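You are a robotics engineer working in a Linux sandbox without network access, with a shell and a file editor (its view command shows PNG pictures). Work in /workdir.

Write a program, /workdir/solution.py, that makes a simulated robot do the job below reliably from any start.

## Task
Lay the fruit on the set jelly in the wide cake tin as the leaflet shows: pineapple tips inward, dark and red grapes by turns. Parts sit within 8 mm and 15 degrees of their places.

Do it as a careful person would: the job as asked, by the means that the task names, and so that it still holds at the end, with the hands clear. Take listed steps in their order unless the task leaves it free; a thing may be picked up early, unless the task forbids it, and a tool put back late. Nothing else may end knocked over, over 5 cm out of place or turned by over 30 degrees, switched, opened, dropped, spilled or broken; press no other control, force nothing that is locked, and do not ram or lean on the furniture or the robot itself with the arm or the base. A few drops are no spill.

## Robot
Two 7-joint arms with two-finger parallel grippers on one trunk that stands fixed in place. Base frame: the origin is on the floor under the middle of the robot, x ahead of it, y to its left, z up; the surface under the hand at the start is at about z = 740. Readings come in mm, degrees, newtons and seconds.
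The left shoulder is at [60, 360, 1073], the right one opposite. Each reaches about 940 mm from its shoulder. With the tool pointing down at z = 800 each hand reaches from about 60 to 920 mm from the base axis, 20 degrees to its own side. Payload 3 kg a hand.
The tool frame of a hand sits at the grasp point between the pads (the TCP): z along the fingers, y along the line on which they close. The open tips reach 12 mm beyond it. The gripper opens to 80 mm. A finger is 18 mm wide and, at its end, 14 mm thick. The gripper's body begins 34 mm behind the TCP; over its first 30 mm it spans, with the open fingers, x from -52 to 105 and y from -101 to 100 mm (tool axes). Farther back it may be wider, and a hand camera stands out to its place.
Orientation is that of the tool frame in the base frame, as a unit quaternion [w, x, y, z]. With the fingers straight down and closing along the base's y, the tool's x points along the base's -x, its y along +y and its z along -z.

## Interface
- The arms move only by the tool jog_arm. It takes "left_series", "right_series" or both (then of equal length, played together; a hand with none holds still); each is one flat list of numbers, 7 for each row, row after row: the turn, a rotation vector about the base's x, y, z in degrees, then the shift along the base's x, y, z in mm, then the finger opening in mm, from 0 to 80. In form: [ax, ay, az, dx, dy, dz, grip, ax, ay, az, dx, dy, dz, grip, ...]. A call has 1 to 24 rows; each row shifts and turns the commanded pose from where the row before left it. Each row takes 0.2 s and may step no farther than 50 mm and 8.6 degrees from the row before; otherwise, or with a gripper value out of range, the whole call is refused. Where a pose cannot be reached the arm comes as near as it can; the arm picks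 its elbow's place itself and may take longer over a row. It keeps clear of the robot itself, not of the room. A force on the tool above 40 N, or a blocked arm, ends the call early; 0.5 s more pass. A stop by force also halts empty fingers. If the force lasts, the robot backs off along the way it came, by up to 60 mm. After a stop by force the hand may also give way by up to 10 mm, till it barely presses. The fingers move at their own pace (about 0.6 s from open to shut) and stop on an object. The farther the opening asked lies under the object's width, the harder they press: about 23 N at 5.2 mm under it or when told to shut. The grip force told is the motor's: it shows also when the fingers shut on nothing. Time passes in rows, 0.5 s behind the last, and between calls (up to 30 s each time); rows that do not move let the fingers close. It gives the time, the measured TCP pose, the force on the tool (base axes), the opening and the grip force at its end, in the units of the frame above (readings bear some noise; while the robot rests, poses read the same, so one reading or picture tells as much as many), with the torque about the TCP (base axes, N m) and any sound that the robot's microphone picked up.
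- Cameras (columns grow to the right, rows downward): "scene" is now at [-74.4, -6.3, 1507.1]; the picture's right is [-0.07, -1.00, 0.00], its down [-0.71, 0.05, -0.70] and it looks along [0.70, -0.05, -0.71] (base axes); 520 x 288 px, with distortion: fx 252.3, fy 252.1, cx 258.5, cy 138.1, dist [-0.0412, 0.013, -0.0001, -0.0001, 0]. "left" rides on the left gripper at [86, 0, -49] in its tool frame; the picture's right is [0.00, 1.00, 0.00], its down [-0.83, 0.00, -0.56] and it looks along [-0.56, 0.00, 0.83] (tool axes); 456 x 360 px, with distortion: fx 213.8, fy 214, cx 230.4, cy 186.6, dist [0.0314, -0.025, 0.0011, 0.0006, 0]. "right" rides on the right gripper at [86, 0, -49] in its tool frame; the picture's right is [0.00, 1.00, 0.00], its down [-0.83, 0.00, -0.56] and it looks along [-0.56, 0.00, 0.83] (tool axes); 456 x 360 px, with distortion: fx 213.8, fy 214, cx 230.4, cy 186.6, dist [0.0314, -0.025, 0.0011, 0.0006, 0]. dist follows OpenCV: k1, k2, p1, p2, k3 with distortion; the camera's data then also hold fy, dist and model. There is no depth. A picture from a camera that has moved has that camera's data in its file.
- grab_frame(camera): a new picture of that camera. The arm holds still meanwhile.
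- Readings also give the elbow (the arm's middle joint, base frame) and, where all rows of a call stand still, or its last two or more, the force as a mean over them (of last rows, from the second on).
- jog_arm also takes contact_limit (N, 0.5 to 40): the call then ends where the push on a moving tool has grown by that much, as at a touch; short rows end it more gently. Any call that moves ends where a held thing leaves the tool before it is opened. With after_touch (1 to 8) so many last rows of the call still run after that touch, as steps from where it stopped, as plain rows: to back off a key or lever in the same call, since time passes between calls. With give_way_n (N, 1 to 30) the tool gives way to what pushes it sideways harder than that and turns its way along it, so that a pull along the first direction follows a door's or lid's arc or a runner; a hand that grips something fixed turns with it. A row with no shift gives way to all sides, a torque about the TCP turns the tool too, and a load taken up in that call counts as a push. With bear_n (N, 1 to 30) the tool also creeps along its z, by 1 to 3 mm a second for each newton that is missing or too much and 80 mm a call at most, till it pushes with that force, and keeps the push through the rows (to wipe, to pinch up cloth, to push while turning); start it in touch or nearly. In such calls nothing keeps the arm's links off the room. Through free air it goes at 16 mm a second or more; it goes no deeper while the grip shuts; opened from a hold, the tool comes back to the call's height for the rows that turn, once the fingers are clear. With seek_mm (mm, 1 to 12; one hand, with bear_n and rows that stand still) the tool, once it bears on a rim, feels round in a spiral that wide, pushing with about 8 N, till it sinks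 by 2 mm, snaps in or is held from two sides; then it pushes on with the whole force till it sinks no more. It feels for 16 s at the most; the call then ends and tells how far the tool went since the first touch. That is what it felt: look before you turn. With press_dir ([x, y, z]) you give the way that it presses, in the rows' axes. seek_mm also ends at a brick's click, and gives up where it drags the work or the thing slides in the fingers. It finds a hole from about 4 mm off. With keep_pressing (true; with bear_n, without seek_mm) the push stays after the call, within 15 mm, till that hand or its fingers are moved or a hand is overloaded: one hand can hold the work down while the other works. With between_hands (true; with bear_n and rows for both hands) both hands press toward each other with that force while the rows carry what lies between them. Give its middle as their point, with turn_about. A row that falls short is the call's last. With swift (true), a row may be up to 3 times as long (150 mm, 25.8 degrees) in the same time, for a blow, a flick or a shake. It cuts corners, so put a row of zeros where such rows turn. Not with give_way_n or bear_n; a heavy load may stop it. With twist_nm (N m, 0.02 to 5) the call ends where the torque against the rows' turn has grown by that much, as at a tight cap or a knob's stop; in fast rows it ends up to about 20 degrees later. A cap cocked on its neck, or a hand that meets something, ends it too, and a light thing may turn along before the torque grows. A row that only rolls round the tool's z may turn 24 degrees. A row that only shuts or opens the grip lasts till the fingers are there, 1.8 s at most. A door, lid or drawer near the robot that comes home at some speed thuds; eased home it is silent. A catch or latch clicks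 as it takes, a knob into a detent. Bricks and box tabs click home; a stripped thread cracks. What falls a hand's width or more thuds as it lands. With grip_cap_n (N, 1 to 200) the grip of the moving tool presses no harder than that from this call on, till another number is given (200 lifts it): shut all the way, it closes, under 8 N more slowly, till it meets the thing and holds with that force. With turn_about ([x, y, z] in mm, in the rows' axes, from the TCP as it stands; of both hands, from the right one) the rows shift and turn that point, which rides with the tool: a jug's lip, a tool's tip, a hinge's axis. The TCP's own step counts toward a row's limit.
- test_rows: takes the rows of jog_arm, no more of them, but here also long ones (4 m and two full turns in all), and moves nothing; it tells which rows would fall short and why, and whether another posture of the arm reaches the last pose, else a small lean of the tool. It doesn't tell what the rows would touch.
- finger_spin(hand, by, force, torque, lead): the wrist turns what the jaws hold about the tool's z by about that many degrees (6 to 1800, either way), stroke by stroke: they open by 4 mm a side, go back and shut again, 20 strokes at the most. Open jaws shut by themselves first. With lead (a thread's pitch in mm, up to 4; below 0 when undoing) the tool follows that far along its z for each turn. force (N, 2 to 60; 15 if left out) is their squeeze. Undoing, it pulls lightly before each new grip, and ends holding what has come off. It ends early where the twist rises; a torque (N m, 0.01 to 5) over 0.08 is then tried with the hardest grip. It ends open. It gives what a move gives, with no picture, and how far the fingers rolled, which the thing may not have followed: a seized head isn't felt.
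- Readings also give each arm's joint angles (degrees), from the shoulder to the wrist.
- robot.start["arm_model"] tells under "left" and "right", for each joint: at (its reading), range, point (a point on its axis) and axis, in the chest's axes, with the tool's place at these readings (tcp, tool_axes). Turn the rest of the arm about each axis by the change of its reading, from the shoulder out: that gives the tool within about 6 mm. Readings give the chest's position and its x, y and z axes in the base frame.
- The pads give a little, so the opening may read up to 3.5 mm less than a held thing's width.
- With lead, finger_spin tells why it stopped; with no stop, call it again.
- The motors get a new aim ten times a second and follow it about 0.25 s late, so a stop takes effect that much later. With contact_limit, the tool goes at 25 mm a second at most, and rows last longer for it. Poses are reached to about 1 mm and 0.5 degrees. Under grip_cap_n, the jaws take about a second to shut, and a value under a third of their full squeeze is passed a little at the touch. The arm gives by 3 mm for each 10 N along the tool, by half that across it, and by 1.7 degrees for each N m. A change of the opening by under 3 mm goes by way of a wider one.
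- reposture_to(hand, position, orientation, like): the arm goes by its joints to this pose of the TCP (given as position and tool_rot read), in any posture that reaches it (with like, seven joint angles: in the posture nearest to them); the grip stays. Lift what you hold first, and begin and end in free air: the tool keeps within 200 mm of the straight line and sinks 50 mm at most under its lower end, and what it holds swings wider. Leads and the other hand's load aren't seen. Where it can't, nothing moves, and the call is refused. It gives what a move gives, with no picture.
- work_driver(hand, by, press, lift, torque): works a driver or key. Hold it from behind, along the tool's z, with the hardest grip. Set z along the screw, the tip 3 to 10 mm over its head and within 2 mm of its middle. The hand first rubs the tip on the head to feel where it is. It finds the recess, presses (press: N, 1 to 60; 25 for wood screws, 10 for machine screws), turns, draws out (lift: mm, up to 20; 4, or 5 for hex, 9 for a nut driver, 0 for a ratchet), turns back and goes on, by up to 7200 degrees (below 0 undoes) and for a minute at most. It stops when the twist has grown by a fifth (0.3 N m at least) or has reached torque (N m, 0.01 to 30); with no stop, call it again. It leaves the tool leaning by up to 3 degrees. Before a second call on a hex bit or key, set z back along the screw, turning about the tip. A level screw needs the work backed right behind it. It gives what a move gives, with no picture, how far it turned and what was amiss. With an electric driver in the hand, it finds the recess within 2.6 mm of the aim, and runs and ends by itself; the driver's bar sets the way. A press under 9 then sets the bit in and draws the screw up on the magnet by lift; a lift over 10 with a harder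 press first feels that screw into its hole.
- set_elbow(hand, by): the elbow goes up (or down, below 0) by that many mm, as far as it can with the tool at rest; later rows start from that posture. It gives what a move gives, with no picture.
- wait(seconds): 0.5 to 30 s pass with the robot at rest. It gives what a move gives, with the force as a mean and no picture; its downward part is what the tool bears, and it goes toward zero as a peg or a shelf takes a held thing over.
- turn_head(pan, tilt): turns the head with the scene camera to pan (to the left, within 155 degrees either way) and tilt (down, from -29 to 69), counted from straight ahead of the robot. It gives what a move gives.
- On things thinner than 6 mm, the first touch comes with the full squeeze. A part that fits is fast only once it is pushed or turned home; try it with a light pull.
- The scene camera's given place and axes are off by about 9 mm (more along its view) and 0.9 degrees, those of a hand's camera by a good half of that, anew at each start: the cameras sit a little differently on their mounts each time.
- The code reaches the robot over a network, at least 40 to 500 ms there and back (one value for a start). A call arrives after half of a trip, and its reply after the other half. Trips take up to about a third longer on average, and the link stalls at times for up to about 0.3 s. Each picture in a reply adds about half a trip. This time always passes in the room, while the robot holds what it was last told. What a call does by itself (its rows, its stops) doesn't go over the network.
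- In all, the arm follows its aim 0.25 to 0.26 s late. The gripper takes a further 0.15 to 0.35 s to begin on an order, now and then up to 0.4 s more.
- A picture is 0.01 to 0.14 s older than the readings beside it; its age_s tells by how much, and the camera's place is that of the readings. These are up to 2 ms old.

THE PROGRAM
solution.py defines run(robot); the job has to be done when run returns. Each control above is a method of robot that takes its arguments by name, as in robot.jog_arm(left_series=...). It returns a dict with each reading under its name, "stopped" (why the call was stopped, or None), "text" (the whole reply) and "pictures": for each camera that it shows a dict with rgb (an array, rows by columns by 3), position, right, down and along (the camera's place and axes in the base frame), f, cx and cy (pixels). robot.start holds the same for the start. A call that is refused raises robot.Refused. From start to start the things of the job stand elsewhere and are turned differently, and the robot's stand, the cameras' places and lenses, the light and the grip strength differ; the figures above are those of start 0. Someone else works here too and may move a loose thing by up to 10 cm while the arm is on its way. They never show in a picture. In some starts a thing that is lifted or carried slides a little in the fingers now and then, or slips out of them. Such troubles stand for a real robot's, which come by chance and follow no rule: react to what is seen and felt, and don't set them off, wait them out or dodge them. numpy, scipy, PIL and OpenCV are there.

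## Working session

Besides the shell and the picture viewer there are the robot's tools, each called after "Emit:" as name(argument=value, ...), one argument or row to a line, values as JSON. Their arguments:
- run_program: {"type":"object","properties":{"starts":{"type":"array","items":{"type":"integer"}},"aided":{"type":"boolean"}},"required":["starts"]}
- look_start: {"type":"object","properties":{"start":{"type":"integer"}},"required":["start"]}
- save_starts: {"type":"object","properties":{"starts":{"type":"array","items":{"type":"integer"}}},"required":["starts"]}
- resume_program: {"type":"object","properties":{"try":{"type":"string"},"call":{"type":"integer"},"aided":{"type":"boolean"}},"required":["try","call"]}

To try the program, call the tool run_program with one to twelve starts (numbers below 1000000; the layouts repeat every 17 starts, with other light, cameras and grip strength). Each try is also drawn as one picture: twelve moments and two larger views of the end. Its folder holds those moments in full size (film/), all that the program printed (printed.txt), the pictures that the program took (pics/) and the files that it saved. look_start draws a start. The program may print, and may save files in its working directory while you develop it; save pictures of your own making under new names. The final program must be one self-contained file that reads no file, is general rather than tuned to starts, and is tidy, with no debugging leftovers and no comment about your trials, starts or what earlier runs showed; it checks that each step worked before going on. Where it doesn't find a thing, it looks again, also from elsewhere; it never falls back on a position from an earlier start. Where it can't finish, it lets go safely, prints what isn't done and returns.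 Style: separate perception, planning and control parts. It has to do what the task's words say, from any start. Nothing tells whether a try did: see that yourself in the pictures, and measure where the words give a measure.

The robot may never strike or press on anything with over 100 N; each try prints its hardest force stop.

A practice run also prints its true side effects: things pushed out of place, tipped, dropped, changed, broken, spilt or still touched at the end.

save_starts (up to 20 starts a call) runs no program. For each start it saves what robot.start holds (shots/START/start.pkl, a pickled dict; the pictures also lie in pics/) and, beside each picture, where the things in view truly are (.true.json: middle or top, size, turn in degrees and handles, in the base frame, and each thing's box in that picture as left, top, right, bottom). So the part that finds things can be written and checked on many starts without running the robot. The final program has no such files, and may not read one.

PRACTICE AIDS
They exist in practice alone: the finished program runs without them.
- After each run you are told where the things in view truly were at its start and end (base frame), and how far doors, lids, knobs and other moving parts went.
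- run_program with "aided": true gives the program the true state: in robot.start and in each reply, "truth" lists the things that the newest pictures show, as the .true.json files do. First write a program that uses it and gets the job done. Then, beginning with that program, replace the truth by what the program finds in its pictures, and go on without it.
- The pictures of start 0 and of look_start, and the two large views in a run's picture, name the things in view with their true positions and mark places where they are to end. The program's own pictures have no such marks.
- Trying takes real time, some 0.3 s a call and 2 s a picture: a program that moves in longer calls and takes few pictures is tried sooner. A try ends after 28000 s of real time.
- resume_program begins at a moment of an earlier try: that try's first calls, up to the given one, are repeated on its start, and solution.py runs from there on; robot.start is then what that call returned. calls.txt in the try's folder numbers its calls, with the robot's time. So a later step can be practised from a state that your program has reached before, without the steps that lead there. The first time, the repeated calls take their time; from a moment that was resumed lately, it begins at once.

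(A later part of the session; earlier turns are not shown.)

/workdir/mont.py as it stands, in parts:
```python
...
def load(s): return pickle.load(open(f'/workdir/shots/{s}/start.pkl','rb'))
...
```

```bash
cd /workdir
df -h /workdir | tail -1
cat > exp_common.py <<'E'
import numpy as np, pickle, cv2
from scipy.spatial.transform import Rotation as Rot
DOWN=Rot.from_quat([0,1,0,0])
def ori(yaw,tilt=0): return Rot.from_euler('z',yaw,degrees=True)*Rot.from_euler('y',-tilt,degrees=True)*DOWN
def pose(r,h):
    q=r[h+'_tool_rot']; return np.array(r[h+'_position'],float), Rot.from_quat([q[1],q[2],q[3],q[0]])
class A:
    def __init__(s,robot,h,log,truth):
        s.robot,s.h,s.log,s.truth=robot,h,log,truth; s.p,_=pose(robot.start,h); s.yaw=0; s.tilt=0; s.g=80; s.r=robot.start
    def go(s,p,yaw=None,tilt=None,g=None,step=45,tail=0,**kw):
        yaw=s.yaw if yaw is None else yaw; tilt=s.tilt if tilt is None else tilt; s.g=s.g if g is None else g
        d=np.array(p,float)-s.p
        n=int(max(1,np.ceil(np.linalg.norm(d)/step),np.ceil(np.hypot(yaw-s.yaw,tilt-s.tilt)/8)))
        Rs=[ori(s.yaw+(yaw-s.yaw)*k/n,s.tilt+(tilt-s.tilt)*k/n) for k in range(n+1)]
        rows=[np.r_[np.degrees((Rs[k+1]*Rs[k].inv()).as_rotvec()),d/n,s.g] for k in range(n)]+[np.r_[0,0,0,0,0,0,s.g]]*tail
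        s.p=np.array(p,float); s.yaw=yaw; s.tilt=tilt
        for i in range(0,len(rows),24):
            s.r=r=s.robot.jog_arm(**{s.h+'_series':[float(x) for x in np.concatenate(rows[i:i+24])]},**kw)
            if r['stopped']: break
        s.m=pose(r,s.h)[0]
        if r['stopped'] or np.linalg.norm(s.m-s.p)>7:
            if 'contact_limit' not in kw: print('short',s.h,np.round(p),yaw,tilt,s.m,str(r['stopped'])[:150])
            s.p=s.m.copy()
        return r
    def fine(s,p,yaw=None,tilt=None,g=None):
        s.go(p,yaw,tilt,g); s.go(s.p+(np.array(p)-s.m))
    def snap(s,tag,cam=None):
        g=s.robot.grab_frame(camera=cam or s.h); p=g['pictures'][cam or s.h]
        p=dict(p,tag=tag,hand=s.h,cam=cam or s.h,tcp=s.r[s.h+'_position'],quat=s.r[s.h+'_tool_rot'],width=s.r[s.h+'_gripper_width'],truth=g.get('truth'))
        s.log.append(p)
        for t in g.get('truth',[]): s.truth[(t['name'],tuple(t['centre']))]=t
        return p
E
cat exp_common.py > solution.py; cat >> solution.py <<'E'
def run(robot):
    log=[];truth={}
    for t in robot.start['truth']: truth[(t['name'],tuple(t['centre']))]=t
    L=A(robot,'left',log,truth);R=A(robot,'right',log,truth)
    R.go([400,-330,1030]); L.go([400,560,1030])
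    robot.turn_head(pan=8,tilt=45); L.snap('scene','scene')
    robot.turn_head(pan=150,tilt=-29)
    for a,pts in ((R,[(400,-330),(400,-60),(660,-60),(660,-330)]),(L,[(400,560),(400,230),(660,230),(660,560)])):
        for x,y in pts:
            a.go([x,y,1030],tail=1); a.snap('survey')
        sh=np.array([60,360 if a is L else -360]); sg=1 if a is R else -1
        F=[t for t in truth.values() if t['name'][:4] in ('kiwi','pine')]
        ideal=np.array([560,380 if a is L else -200])
        c=np.array(min(F,key=lambda t:np.linalg.norm(t['centre'][:2]-ideal))['centre'][:2])
        az=np.degrees(np.arctan2(*(c-sh)[::-1]))
        for dy,tilt,h in ((-90,0,100),(0,20,110),(0,-25,90),(90,0,100),(180,0,100)):
            a.go([*c,740+h],az+sg*dy,tilt,tail=1); a.snap('calib')
        a.go([*c,950],0,0)
        tin=[t for t in truth.values() if 'tin' in t['name']][0]['centre']
        if a is L:
            a.go([tin[0],tin[1],900],0,0,tail=1); a.snap('tin')
            a.go([tin[0],tin[1]+72,820],-90,0,50,tail=1); a.snap('tin')
            a.go([tin[0],tin[1]+72,950],0,0,80)
        a.go([350,-sg*450,1000],0,0)
    pickle.dump(dict(log=log,truth=list(truth.values()),model=robot.start['arm_model']),open('data.pkl','wb'))
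    print(len(truth))
E
```

```text
/dev/vda        252G  1.4G   80G   2% /
```

Emit:
run_program(
  starts=[0,5],
  aided=true,
)

```text
start 0: the program ran to its end; ended at 93 s after 51 calls; force stops 0; side effects: none; picture: runs/007_start0/film.png
truly, at the start (base frame, mm): wide cake tin middle [636.0, 98.0, 759.0], turned -6.0 degrees; pineapple wedge middle [750.0, 385.0, 751.0], turned -155.0 degrees; kiwi round middle [720.0, -311.0, 746.0], turned -96.0 degrees; pineapple wedge middle [675.0, 350.0, 751.0], turned -84.0 degrees; kiwi round middle [838.0, -361.0, 746.0], turned 66.0 degrees; pineapple wedge middle [837.0, 376.0, 751.0], turned 42.0 degrees; kiwi round middle [628.0, -345.0, 746.0], turned -127.0 degrees; pineapple wedge middle [523.0, 287.0, 747.0], turned 87.0 degrees; kiwi round middle [825.0, -5.0, 746.0], turned 113.0 degrees; pineapple wedge middle [819.0, 117.0, 747.0], turned -96.0 degrees; kiwi round middle [666.0, -181.0, 750.0], turned -72.0 degrees; pineapple wedge middle [762.0, 533.0, 747.0], turned 23.0 degrees; kiwi round middle [586.0, -212.0, 746.0], turned -131.0 degrees; dark grape half middle [576.0, 313.0, 748.0], turned 6.0 degrees; red grape half middle [838.0, -232.0, 752.0], turned -1.0 degrees; dark grape half middle [880.0, 279.0, 752.0], turned 65.0 degrees
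truly, at the end (base frame, mm): wide cake tin middle [576.0, 110.0, 759.0], turned -7.0 degrees; kiwi round middle [720.0, -311.0, 746.0], turned -96.0 degrees; kiwi round middle [838.0, -361.0, 746.0], turned 66.0 degrees; kiwi round middle [628.0, -345.0, 746.0], turned -127.0 degrees; pineapple wedge middle [523.0, 287.0, 747.0], turned 87.0 degrees; kiwi round middle [825.0, -5.0, 746.0], turned 113.0 degrees; pineapple wedge middle [819.0, 117.0, 747.0], turned -96.0 degrees; kiwi round middle [666.0, -181.0, 750.0], turned -72.0 degrees; kiwi round middle [586.0, -212.0, 746.0], turned -131.0 degrees; red grape half middle [838.0, -232.0, 752.0], turned -1.0 degrees; red grape half middle [540.0, -129.0, 748.0], turned 159.0 degrees; red grape half middle [752.0, -196.0, 752.0], turned -137.0 degrees
20

start 5: the program ran to its end; ended at 94 s after 51 calls; force stops 0; side effects: none; picture: runs/007_start5/film.png
truly, at the start (base frame, mm): wide cake tin middle [664.0, 205.0, 759.0], turned -87.0 degrees; pineapple wedge middle [746.0, 455.0, 751.0], turned 48.0 degrees; kiwi round middle [646.0, -66.0, 750.0], turned -93.0 degrees; pineapple wedge middle [656.0, 500.0, 751.0], turned -29.0 degrees; kiwi round middle [552.0, -155.0, 750.0], turned 141.0 degrees; pineapple wedge middle [466.0, 451.0, 747.0], turned -173.0 degrees; kiwi round middle [626.0, -284.0, 746.0], turned 124.0 degrees; pineapple wedge middle [678.0, 412.0, 751.0], turned -8.0 degrees; kiwi round middle [709.0, 20.0, 750.0], turned -20.0 degrees; pineapple wedge middle [593.0, 522.0, 751.0], turned 117.0 degrees; kiwi round middle [428.0, -118.0, 746.0], turned 92.0 degrees; pineapple wedge middle [894.0, 499.0, 747.0], turned -15.0 degrees; kiwi round middle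 [838.0, -92.0, 746.0], turned -52.0 degrees; dark grape half middle [665.0, 638.0, 748.0], turned -74.0 degrees; red grape half middle [656.0, -212.0, 748.0], turned -6.0 degrees; red grape half middle [757.0, -60.0, 752.0], turned 135.0 degrees
truly, at the end (base frame, mm): wide cake tin middle [664.0, 205.0, 759.0], turned -87.0 degrees; kiwi round middle [646.0, -66.0, 750.0], turned -93.0 degrees; kiwi round middle [552.0, -155.0, 750.0], turned 141.0 degrees; kiwi round middle [626.0, -284.0, 746.0], turned 124.0 degrees; kiwi round middle [709.0, 20.0, 750.0], turned -20.0 degrees; kiwi round middle [428.0, -118.0, 746.0], turned 92.0 degrees; red grape half middle [656.0, -212.0, 748.0], turned -6.0 degrees; red grape half middle [757.0, -60.0, 752.0], turned 135.0 degrees; red grape half middle [463.0, 64.0, 748.0], turned -56.0 degrees; steel fruit tray middle [660.0, 465.0, 745.0], turned -90.0 degrees
20
```

```bash
cd /workdir; cat > show.py <<'E'
import pickle,cv2,numpy as np,sys
def sheet(ims,cols=4,path='tmp/a.png',scale=1):
    h=max(i.shape[0] for i in ims);w=max(i.shape[1] for i in ims)
    ims=[cv2.copyMakeBorder(i,0,h-i.shape[0],0,w-i.shape[1],0) for i in ims]
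    while len(ims)%cols: ims.append(np.zeros_like(ims[0]))
    o=np.vstack([np.hstack(ims[i:i+cols]) for i in range(0,len(ims),cols)])
    if scale!=1: o=cv2.resize(o,None,fx=scale,fy=scale,interpolation=cv2.INTER_CUBIC if scale>1 else cv2.INTER_AREA)
    cv2.imwrite(path,o[...,::-1])
E
python3 -c "
from show import *
D=pickle.load(open('runs/007_start0/data.pkl','rb'))
sheet([p['rgb'] for p in D['log'][1:]],4)
for t in D['truth']:
    if t['name'][:4] not in ('pine','kiwi'): print({k:v for k,v in t.items() if k!='box'})
for p in D['log']: print(p['tag'],[t['centre'][:2] for t in p['truth'] if 'tin' in t['name']],len(p['truth']),end=';')
"
```

```text
{'name': 'wide cake tin', 'centre': [636.0, 98.0, 759.0], 'size': [236.0, 236.0, 38.0], 'yaw': -6.0, 'tilt': 0, 'foot_top_z': [740.0, 778.0]}
{'name': 'dark grape half', 'centre': [576.0, 313.0, 748.0], 'size': [21.0, 21.0, 16.0], 'yaw': 6.0, 'tilt': 0, 'foot_top_z': [740.0, 756.0]}
{'name': 'red grape half', 'centre': [838.0, -232.0, 752.0], 'size': [21.0, 21.0, 16.0], 'yaw': -1.0, 'tilt': 0, 'foot_top_z': [744.0, 760.0]}
{'name': 'dark grape half', 'centre': [880.0, 279.0, 752.0], 'size': [21.0, 21.0, 16.0], 'yaw': 65.0, 'tilt': 0, 'foot_top_z': [744.0, 760.0]}
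{'name': 'red grape half', 'centre': [540.0, -129.0, 748.0], 'size': [21.0, 21.0, 16.0], 'yaw': 159.0, 'tilt': 0, 'foot_top_z': [740.0, 756.0]}
{'name': 'hulled strawberry', 'centre': [929.0, 390.0, 759.0], 'size': [36.0, 36.0, 38.0], 'yaw': -154.0, 'tilt': 0, 'foot_top_z': [740.0, 778.0]}
{'name': 'red grape half', 'centre': [752.0, -196.0, 752.0], 'size': [21.0, 21.0, 16.0], 'yaw': -137.0, 'tilt': 0, 'foot_top_z': [744.0, 760.0]}
{'name': 'wide cake tin', 'centre': [576.0, 110.0, 759.0], 'size': [236.0, 236.0, 38.0], 'yaw': -7.0, 'tilt': 0, 'foot_top_z': [740.0, 778.0]}
scene [[636.0, 98.0]] 16;survey [[636.0, 98.0]] 16;survey [[636.0, 98.0]] 16;survey [[636.0, 98.0]] 16;survey [[636.0, 98.0]] 16;calib [[636.0, 98.0]] 16;calib [[636.0, 98.0]] 16;calib [[636.0, 98.0]] 16;calib [[636.0, 98.0]] 16;calib [[636.0, 98.0]] 16;survey [[636.0, 98.0]] 16;survey [[636.0, 98.0]] 16;survey [[636.0, 98.0]] 16;survey [[636.0, 98.0]] 16;calib [[636.0, 98.0]] 16;calib [[636.0, 98.0]] 16;calib [[636.0, 98.0]] 16;calib [[636.0, 98.0]] 16;calib [[636.0, 98.0]] 16;tin [[636.0, 98.0]] 16;tin [[576.0, 110.0]] 16;
```

View /workdir/tmp/a.png

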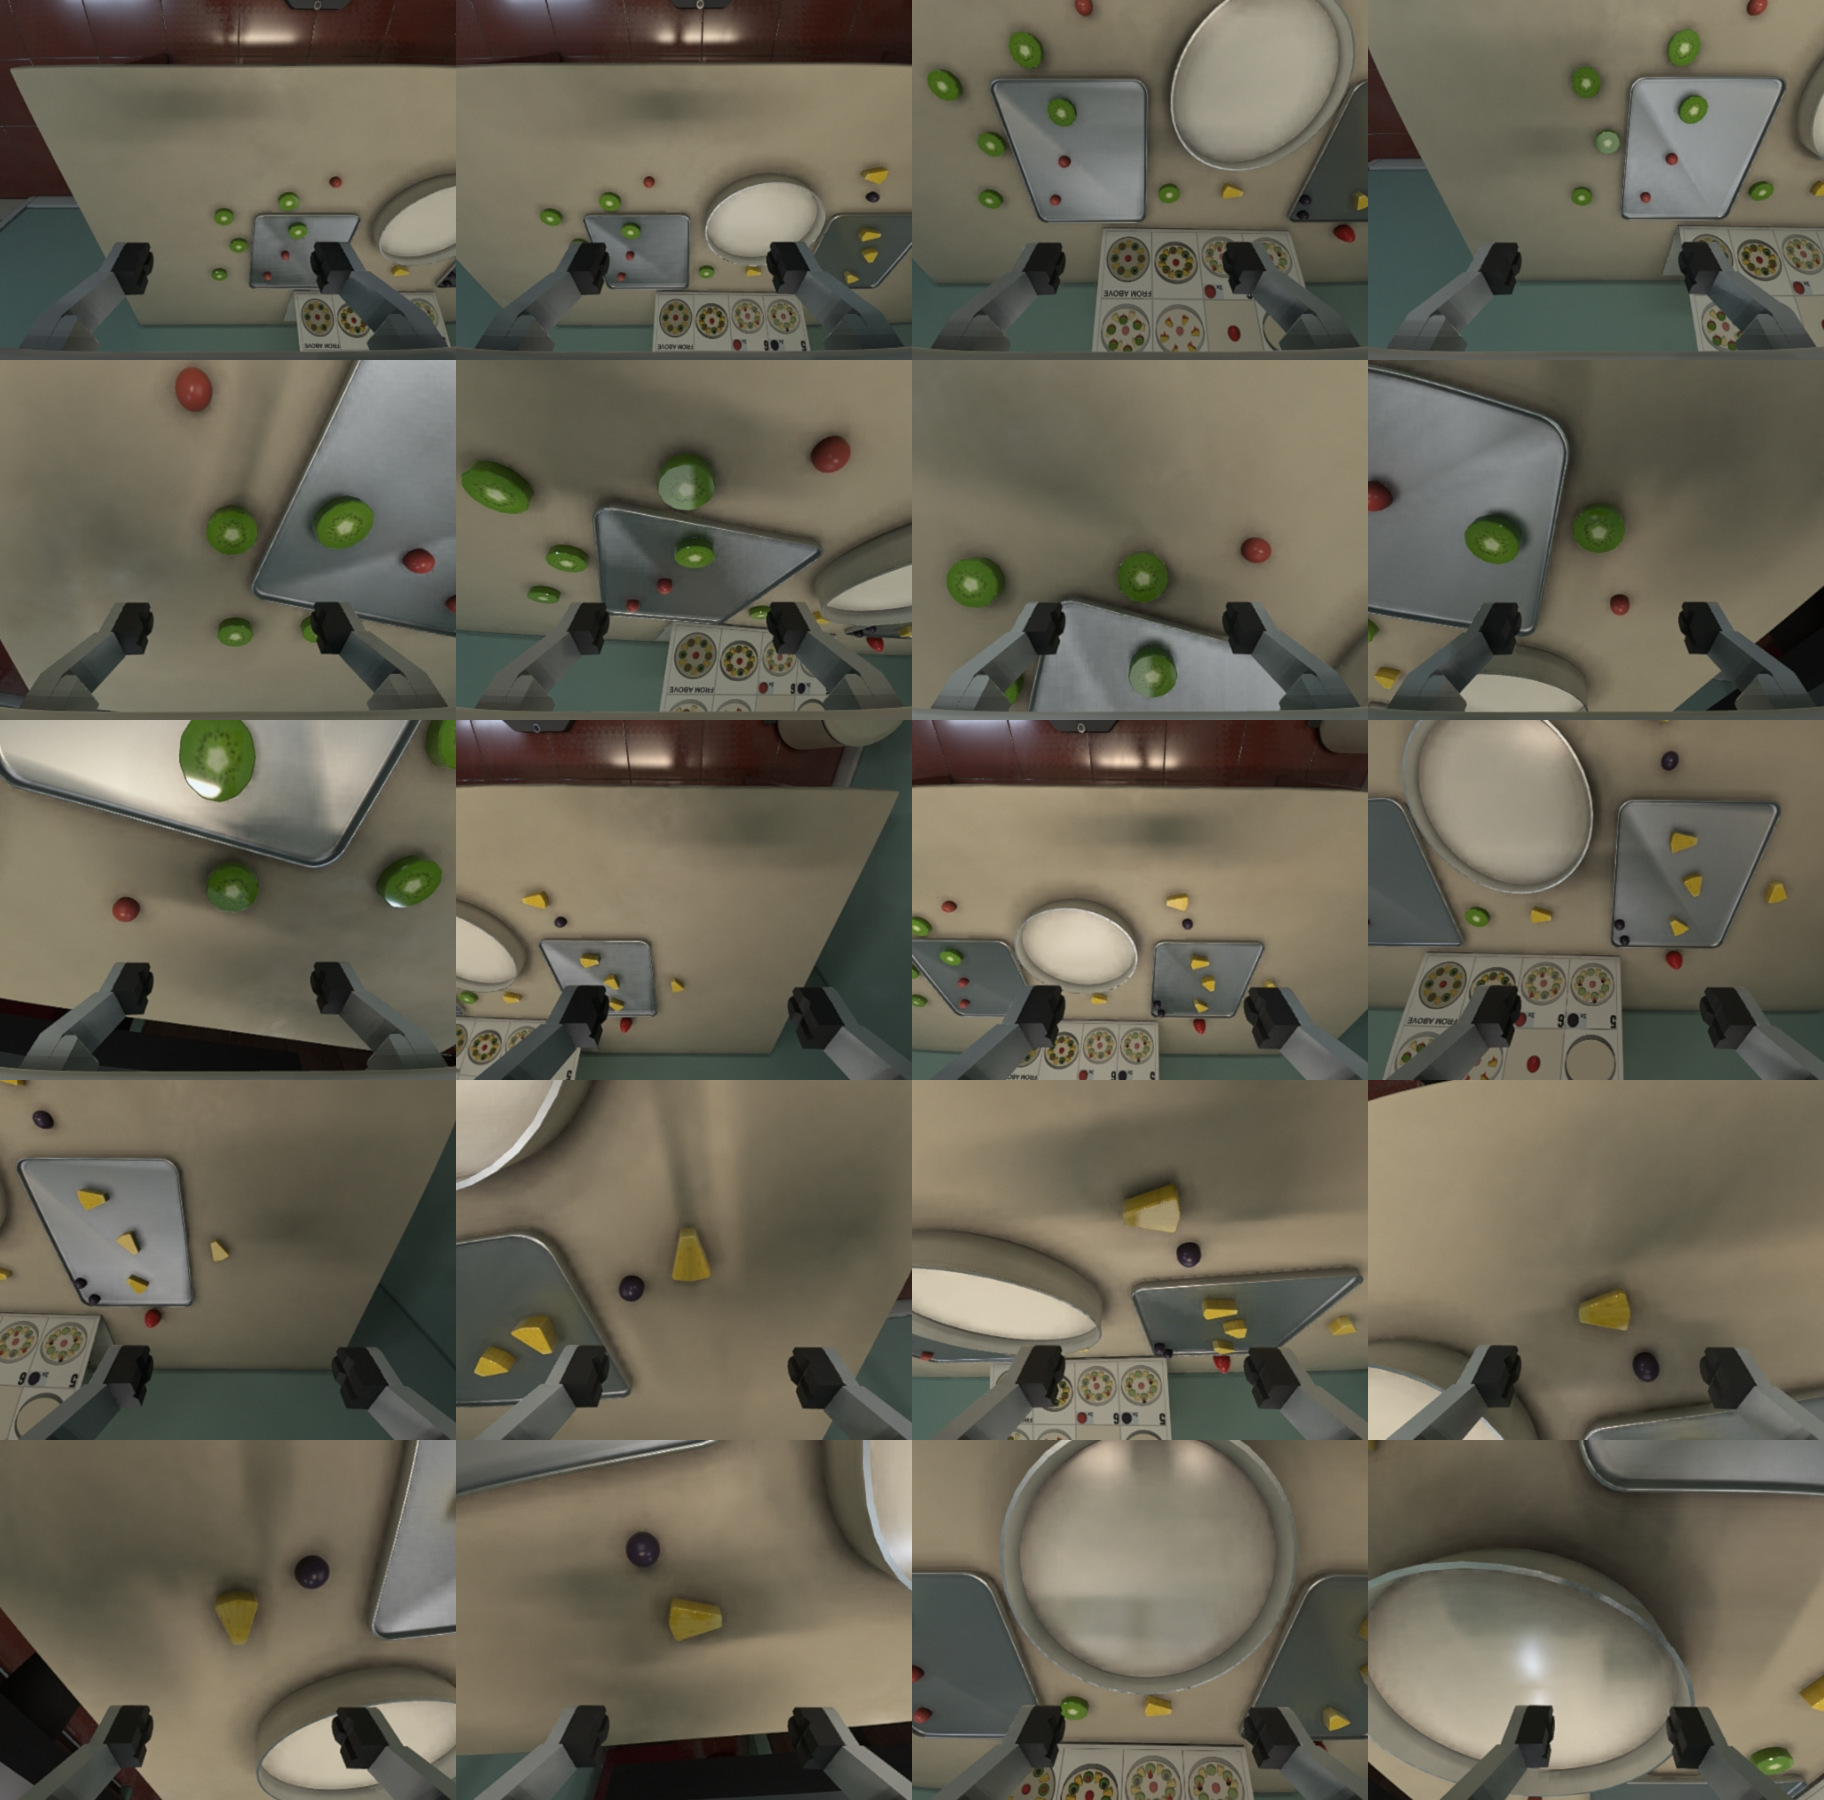

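```bash
cd /workdir; python3 - <<'E'
s=open('solution.py').read()
s=s.replace("[(400,-330),(400,-60),(660,-60),(660,-330)]","[(450,-300),(450,-20),(690,-20),(690,-300)]").replace("[(400,560),(400,230),(660,230),(660,560)]","[(450,580),(450,280),(690,280),(690,580)]")
s=s.replace("robot.turn_head(pan=150,tilt=-29)","robot.turn_head(pan=150,tilt=-29); robot.grab_frame(camera='scene')")
s=s.replace("R.go([400,-330,1030]); L.go([400,560,1030])","R.go([450,-300,1030]); L.go([450,580,1030]); L.snap('x')")
open('solution.py','w').write(s)
E
```

```text
(no output)
```

Emit:
run_program(
  starts=[1,2,3,4,6,7,8,9],
  aided=true,
)

```text
start 1: the program ran to its end; ended at 83 s after 53 calls; force stops 0; side effects: none; picture: runs/008_start1/film.png
truly, at the start (base frame, mm): wide cake tin middle [635.0, 150.0, 759.0], turned -90.0 degrees; pineapple wedge middle [561.0, 596.0, 747.0], turned -124.0 degrees; kiwi round middle [452.0, 3.0, 746.0], turned -47.0 degrees; pineapple wedge middle [431.0, 480.0, 747.0], turned -141.0 degrees; kiwi round middle [670.0, -320.0, 746.0], turned 42.0 degrees; pineapple wedge middle [776.0, 356.0, 751.0], turned 166.0 degrees; kiwi round middle [762.0, -24.0, 750.0], turned 50.0 degrees; pineapple wedge middle [439.0, 340.0, 747.0], turned -92.0 degrees; kiwi round middle [642.0, -101.0, 750.0], turned 156.0 degrees; pineapple wedge middle [686.0, 602.0, 747.0], turned 88.0 degrees; kiwi round middle [774.0, -171.0, 750.0], turned -154.0 degrees; pineapple wedge middle [730.0, 422.0, 751.0], turned 18.0 degrees; kiwi round middle [498.0, -133.0, 746.0], turned 80.0 degrees; dark grape half middle [673.0, 506.0, 752.0], turned 64.0 degrees; red grape half middle [572.0, -36.0, 752.0], turned 104.0 degrees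; dark grape half middle [550.0, 395.0, 752.0], turned 59.0 degrees
truly, at the end (base frame, mm): wide cake tin middle [635.0, 150.0, 759.0], turned -90.0 degrees; kiwi round middle [452.0, 3.0, 746.0], turned -47.0 degrees; kiwi round middle [670.0, -320.0, 746.0], turned 42.0 degrees; kiwi round middle [762.0, -24.0, 750.0], turned 50.0 degrees; kiwi round middle [642.0, -101.0, 750.0], turned 156.0 degrees; kiwi round middle [774.0, -171.0, 750.0], turned -154.0 degrees; kiwi round middle [498.0, -133.0, 746.0], turned 80.0 degrees; red grape half middle [572.0, -36.0, 752.0], turned 104.0 degrees; red grape half middle [617.0, -40.0, 752.0], turned -79.0 degrees; red grape half middle [784.0, -263.0, 748.0], turned -81.0 degrees; steel fruit tray middle [660.0, 415.0, 745.0], turned -90.0 degrees
22

start 2: the program ran to its end; ended at 82 s after 53 calls; force stops 0; side effects: none; picture: runs/008_start2/film.png
truly, at the start (base frame, mm): wide cake tin middle [652.0, 103.0, 759.0], turned -87.0 degrees; pineapple wedge middle [606.0, 536.0, 747.0], turned -41.0 degrees; kiwi round middle [564.0, -227.0, 750.0], turned 26.0 degrees; pineapple wedge middle [446.0, 362.0, 747.0], turned 52.0 degrees; kiwi round middle [436.0, -79.0, 746.0], turned -70.0 degrees; pineapple wedge middle [632.0, 352.0, 751.0], turned 35.0 degrees; kiwi round middle [660.0, -165.0, 750.0], turned 4.0 degrees; pineapple wedge middle [589.0, 419.0, 751.0], turned -90.0 degrees; kiwi round middle [603.0, -92.0, 750.0], turned 25.0 degrees; pineapple wedge middle [450.0, 430.0, 747.0], turned 137.0 degrees; kiwi round middle [634.0, -338.0, 746.0], turned 148.0 degrees; pineapple wedge middle [621.0, 289.0, 751.0], turned 127.0 degrees; kiwi round middle [868.0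, -184.0, 746.0], turned 67.0 degrees; dark grape half middle [461.0, 162.0, 748.0], turned 21.0 degrees; red grape half middle [620.0, -228.0, 752.0], turned -21.0 degrees; dark grape half middle [909.0, 381.0, 748.0], turned -87.0 degrees
truly, at the end (base frame, mm): wide cake tin middle [652.0, 103.0, 759.0], turned -87.0 degrees; kiwi round middle [564.0, -227.0, 750.0], turned 26.0 degrees; kiwi round middle [436.0, -79.0, 746.0], turned -70.0 degrees; kiwi round middle [660.0, -165.0, 750.0], turned 4.0 degrees; kiwi round middle [603.0, -92.0, 750.0], turned 25.0 degrees; kiwi round middle [634.0, -338.0, 746.0], turned 148.0 degrees; pineapple wedge middle [621.0, 289.0, 751.0], turned 127.0 degrees; kiwi round middle [868.0, -184.0, 746.0], turned 67.0 degrees; red grape half middle [620.0, -228.0, 752.0], turned -21.0 degrees; red grape half middle [729.0, -186.0, 752.0], turned -151.0 degrees; red grape half middle [432.0, -216.0, 748.0], turned 126.0 degrees; steel fruit tray middle [660.0, 365.0, 745.0], turned -90.0 degrees
23

start 3: the program ran to its end; ended at 89 s after 53 calls; force stops 0; side effects: none; picture: runs/008_start3/film.png
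truly, at the start (base frame, mm): wide cake tin middle [650.0, 310.0, 759.0], turned -92.0 degrees; pineapple wedge middle [656.0, 741.0, 747.0], turned -30.0 degrees; kiwi round middle [558.0, -1.0, 750.0], turned -57.0 degrees; pineapple wedge middle [547.0, 771.0, 747.0], turned 30.0 degrees; kiwi round middle [430.0, 19.0, 746.0], turned 102.0 degrees; pineapple wedge middle [365.0, 470.0, 747.0], turned -150.0 degrees; kiwi round middle [758.0, -51.0, 750.0], turned -111.0 degrees; pineapple wedge middle [478.0, 355.0, 747.0], turned -126.0 degrees; kiwi round middle [607.0, -114.0, 746.0], turned 1.0 degrees; pineapple wedge middle [619.0, 647.0, 751.0], turned 95.0 degrees; kiwi round middle [764.0, 79.0, 750.0], turned -1.0 degrees; pineapple wedge middle [620.0, 566.0, 751.0], turned -8.0 degrees; kiwi round middle [667.0, 112.0, 750.0], turned -139.0 degrees; dark grape half middle [868.0, 583.0, 748.0], turned 21.0 degrees; red grape half middle [484.0, 91.0, 748.0], turned -37.0 degrees; dark grape half middle [721.0, 736.0, 748.0], turned -68.0 degrees
truly, at the end (base frame, mm): wide cake tin middle [650.0, 310.0, 759.0], turned -92.0 degrees; kiwi round middle [558.0, -1.0, 750.0], turned -57.0 degrees; kiwi round middle [758.0, -51.0, 750.0], turned -111.0 degrees; pineapple wedge middle [478.0, 355.0, 747.0], turned -126.0 degrees; kiwi round middle [607.0, -114.0, 746.0], turned 1.0 degrees; kiwi round middle [764.0, 79.0, 750.0], turned -1.0 degrees; kiwi round middle [667.0, 112.0, 750.0], turned -139.0 degrees; red grape half middle [665.0, -134.0, 748.0], turned 71.0 degrees; steel fruit tray middle [660.0, 565.0, 745.0], turned -90.0 degrees
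23

start 4: the program ran to its end; ended at 80 s after 53 calls; force stops 0; side effects: none; picture: runs/008_start4/film.png
truly, at the start (base frame, mm): wide cake tin middle [640.0, 160.0, 759.0], turned -94.0 degrees; pineapple wedge middle [473.0, 140.0, 747.0], turned -79.0 degrees; kiwi round middle [461.0, -33.0, 746.0], turned -51.0 degrees; pineapple wedge middle [540.0, 353.0, 751.0], turned 80.0 degrees; kiwi round middle [743.0, -30.0, 750.0], turned -122.0 degrees; pineapple wedge middle [555.0, 430.0, 751.0], turned -86.0 degrees; kiwi round middle [785.0, -290.0, 746.0], turned -63.0 degrees; pineapple wedge middle [445.0, 487.0, 747.0], turned 15.0 degrees; kiwi round middle [492.0, -184.0, 746.0], turned 163.0 degrees; pineapple wedge middle [693.0, 492.0, 751.0], turned 175.0 degrees; kiwi round middle [572.0, -78.0, 750.0], turned 24.0 degrees; pineapple wedge middle [595.0, 352.0, 751.0], turned -47.0 degrees; kiwi round middle [676.0, -277.0, 746.0], turned 67.0 degrees; dark grape half middle [427.0, 340.0, 748.0], turned -105.0 degrees; red grape half middle [604.0, -17.0, 752.0], turned 71.0 degrees; dark grape half middle [735.0, 390.0, 752.0], turned -3.0 degrees
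truly, at the end (base frame, mm): wide cake tin middle [640.0, 160.0, 759.0], turned -94.0 degrees; pineapple wedge middle [473.0, 140.0, 747.0], turned -79.0 degrees; kiwi round middle [461.0, -33.0, 746.0], turned -51.0 degrees; kiwi round middle [743.0, -30.0, 750.0], turned -122.0 degrees; kiwi round middle [785.0, -290.0, 746.0], turned -63.0 degrees; kiwi round middle [492.0, -184.0, 746.0], turned 163.0 degrees; kiwi round middle [572.0, -78.0, 750.0], turned 24.0 degrees; kiwi round middle [676.0, -277.0, 746.0], turned 67.0 degrees; red grape half middle [604.0, -17.0, 752.0], turned 71.0 degrees; red grape half middle [786.0, -188.0, 752.0], turned -62.0 degrees; red grape half middle [625.0, -127.0, 752.0], turned 89.0 degrees; steel fruit tray middle [660.0, 415.0, 745.0], turned -90.0 degrees
23

start 6: the program ran to its end; ended at 85 s after 53 calls; force stops 0; side effects: none; picture: runs/008_start6/film.png
truly, at the start (base frame, mm): wide cake tin middle [604.0, 57.0, 759.0], turned -90.0 degrees; pineapple wedge middle [671.0, 470.0, 747.0], turned 11.0 degrees; kiwi round middle [723.0, -386.0, 746.0], turned -69.0 degrees; pineapple wedge middle [458.0, 311.0, 747.0], turned -52.0 degrees; kiwi round middle [768.0, -304.0, 750.0], turned 58.0 degrees; pineapple wedge middle [776.0, 239.0, 751.0], turned 51.0 degrees; kiwi round middle [445.0, -95.0, 746.0], turned 82.0 degrees; pineapple wedge middle [546.0, 484.0, 747.0], turned 2.0 degrees; kiwi round middle [756.0, -124.0, 750.0], turned -18.0 degrees; kiwi round middle [611.0, -145.0, 750.0], turned 66.0 degrees; pineapple wedge middle [799.0, 446.0, 747.0], turned 135.0 degrees; kiwi round middle [608.0, -227.0, 750.0], turned -33.0 degrees; dark grape half middle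 [603.0, 257.0, 752.0], turned 175.0 degrees; red grape half middle [497.0, -174.0, 748.0], turned 140.0 degrees; dark grape half middle [831.0, 348.0, 748.0], turned -88.0 degrees; red grape half middle [559.0, -284.0, 752.0], turned -54.0 degrees
truly, at the end (base frame, mm): wide cake tin middle [604.0, 57.0, 759.0], turned -90.0 degrees; kiwi round middle [723.0, -386.0, 746.0], turned -69.0 degrees; kiwi round middle [768.0, -304.0, 750.0], turned 58.0 degrees; kiwi round middle [445.0, -95.0, 746.0], turned 82.0 degrees; kiwi round middle [611.0, -145.0, 750.0], turned 66.0 degrees; kiwi round middle [608.0, -227.0, 750.0], turned -33.0 degrees; red grape half middle [497.0, -174.0, 748.0], turned 140.0 degrees; red grape half middle [559.0, -284.0, 752.0], turned -54.0 degrees; red grape half middle [500.0, -248.0, 748.0], turned 132.0 degrees; steel fruit tray middle [660.0, 315.0, 745.0], turned -90.0 degrees
23

start 7: the program ran to its end; ended at 97 s after 53 calls; force stops 0; side effects: none; picture: runs/008_start7/film.png
truly, at the start (base frame, mm): wide cake tin middle [641.0, 58.0, 759.0], turned -92.0 degrees; pineapple wedge middle [670.0, 479.0, 747.0], turned 156.0 degrees; kiwi round middle [575.0, -215.0, 750.0], turned -90.0 degrees; pineapple wedge middle [493.0, 497.0, 747.0], turned -29.0 degrees; kiwi round middle [553.0, -138.0, 750.0], turned 103.0 degrees; pineapple wedge middle [575.0, 515.0, 747.0], turned 62.0 degrees; kiwi round middle [676.0, -233.0, 750.0], turned 109.0 degrees; pineapple wedge middle [551.0, 397.0, 751.0], turned -113.0 degrees; kiwi round middle [408.0, -342.0, 746.0], turned 47.0 degrees; pineapple wedge middle [498.0, 327.0, 747.0], turned -101.0 degrees; kiwi round middle [776.0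, -146.0, 750.0], turned 174.0 degrees; pineapple wedge middle [737.0, 296.0, 751.0], turned 87.0 degrees; kiwi round middle [679.0, -139.0, 750.0], turned 150.0 degrees; dark grape half middle [844.0, 378.0, 748.0], turned 96.0 degrees; red grape half middle [484.0, -8.0, 748.0], turned -150.0 degrees; dark grape half middle [613.0, 283.0, 752.0], turned -64.0 degrees
truly, at the end (base frame, mm): wide cake tin middle [641.0, 58.0, 759.0], turned -92.0 degrees; kiwi round middle [575.0, -215.0, 750.0], turned -90.0 degrees; kiwi round middle [553.0, -138.0, 750.0], turned 103.0 degrees; kiwi round middle [676.0, -233.0, 750.0], turned 109.0 degrees; kiwi round middle [408.0, -342.0, 746.0], turned 47.0 degrees; kiwi round middle [776.0, -146.0, 750.0], turned 174.0 degrees; kiwi round middle [679.0, -139.0, 750.0], turned 150.0 degrees; red grape half middle [484.0, -8.0, 748.0], turned -150.0 degrees; red grape half middle [422.0, -178.0, 748.0], turned -63.0 degrees; dark grape half middle [736.0, 235.0, 752.0], turned 160.0 degrees; red grape half middle [656.0, -291.0, 752.0], turned 95.0 degrees; steel fruit tray middle [660.0, 315.0, 745.0], turned -90.0 degrees
23

start 8: the program ran to its end; ended at 80 s after 53 calls; force stops 0; side effects: none; picture: runs/008_start8/film.png
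truly, at the start (base frame, mm): wide cake tin middle [659.0, 84.0, 759.0], turned -90.0 degrees; pineapple wedge middle [478.0, 223.0, 747.0], turned -15.0 degrees; kiwi round middle [648.0, -106.0, 750.0], turned -21.0 degrees; pineapple wedge middle [618.0, 446.0, 751.0], turned -138.0 degrees; kiwi round middle [664.0, -222.0, 750.0], turned 34.0 degrees; pineapple wedge middle [591.0, 510.0, 747.0], turned 85.0 degrees; kiwi round middle [760.0, -101.0, 750.0], turned -78.0 degrees; pineapple wedge middle [576.0, 356.0, 751.0], turned 164.0 degrees; kiwi round middle [439.0, -62.0, 746.0], turned -46.0 degrees; pineapple wedge middle [448.0, 439.0, 747.0], turned 162.0 degrees; kiwi round middle [651.0, -414.0, 746.0], turned -73.0 degrees; pineapple wedge middle [857.0, 505.0, 747.0], turned -179.0 degrees; kiwi round middle [919.0, -171.0, 746.0], turned -145.0 degrees; dark grape half middle [670.0, 337.0, 752.0], turned 106.0 degrees; red grape half middle [748.0, -230.0, 752.0], turned -124.0 degrees; dark grape half middle [721.0, 442.0, 752.0], turned -58.0 degrees
truly, at the end (base frame, mm): wide cake tin middle [659.0, 84.0, 759.0], turned -90.0 degrees; kiwi round middle [648.0, -106.0, 750.0], turned -21.0 degrees; kiwi round middle [664.0, -222.0, 750.0], turned 34.0 degrees; kiwi round middle [760.0, -101.0, 750.0], turned -78.0 degrees; kiwi round middle [439.0, -62.0, 746.0], turned -46.0 degrees; kiwi round middle [651.0, -414.0, 746.0], turned -73.0 degrees; kiwi round middle [919.0, -171.0, 746.0], turned -145.0 degrees; red grape half middle [748.0, -230.0, 752.0], turned -124.0 degrees; red grape half middle [491.0, -288.0, 748.0], turned -103.0 degrees; red grape half middle [552.0, -236.0, 752.0], turned -180.0 degrees; steel fruit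 tray middle [660.0, 365.0, 745.0], turned -90.0 degrees
23

start 9: the program ran to its end; ended at 81 s after 53 calls; force stops 0; side effects: none; picture: runs/008_start9/film.png
truly, at the start (base frame, mm): wide cake tin middle [625.0, 88.0, 759.0], turned -90.0 degrees; pineapple wedge middle [420.0, 439.0, 747.0], turned -123.0 degrees; kiwi round middle [546.0, -219.0, 750.0], turned -156.0 degrees; pineapple wedge middle [480.0, 444.0, 747.0], turned 117.0 degrees; kiwi round middle [887.0, -174.0, 746.0], turned 142.0 degrees; pineapple wedge middle [555.0, 416.0, 751.0], turned -151.0 degrees; kiwi round middle [622.0, -169.0, 750.0], turned 52.0 degrees; pineapple wedge middle [463.0, 372.0, 747.0], turned 55.0 degrees; kiwi round middle [761.0, -79.0, 750.0], turned 44.0 degrees; pineapple wedge middle [614.0, 367.0, 751.0], turned 116.0 degrees; kiwi round middle [726.0, -248.0, 750.0], turned 31.0 degrees; pineapple wedge middle [863.0, 536.0, 747.0], turned -116.0 degrees; kiwi round middle [456.0, -187.0, 746.0], turned -78.0 degrees; dark grape half middle [676.0, 558.0, 748.0], turned -117.0 degrees; red grape half middle [670.0, -106.0, 752.0], turned -13.0 degrees; dark grape half middle [750.0, 432.0, 752.0], turned 7.0 degrees
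truly, at the end (base frame, mm): wide cake tin middle [625.0, 88.0, 759.0], turned -90.0 degrees; kiwi round middle [546.0, -219.0, 750.0], turned -156.0 degrees; kiwi round middle [887.0, -174.0, 746.0], turned 142.0 degrees; kiwi round middle [622.0, -169.0, 750.0], turned 52.0 degrees; kiwi round middle [761.0, -79.0, 750.0], turned 44.0 degrees; kiwi round middle [726.0, -248.0, 750.0], turned 31.0 degrees; kiwi round middle [456.0, -187.0, 746.0], turned -78.0 degrees; red grape half middle [670.0, -106.0, 752.0], turned -13.0 degrees; red grape half middle [751.0, -161.0, 752.0], turned 161.0 degrees; red grape half middle [691.0, -338.0, 748.0], turned 26.0 degrees; steel fruit tray middle [660.0, 365.0, 745.0], turned -90.0 degrees
23
```

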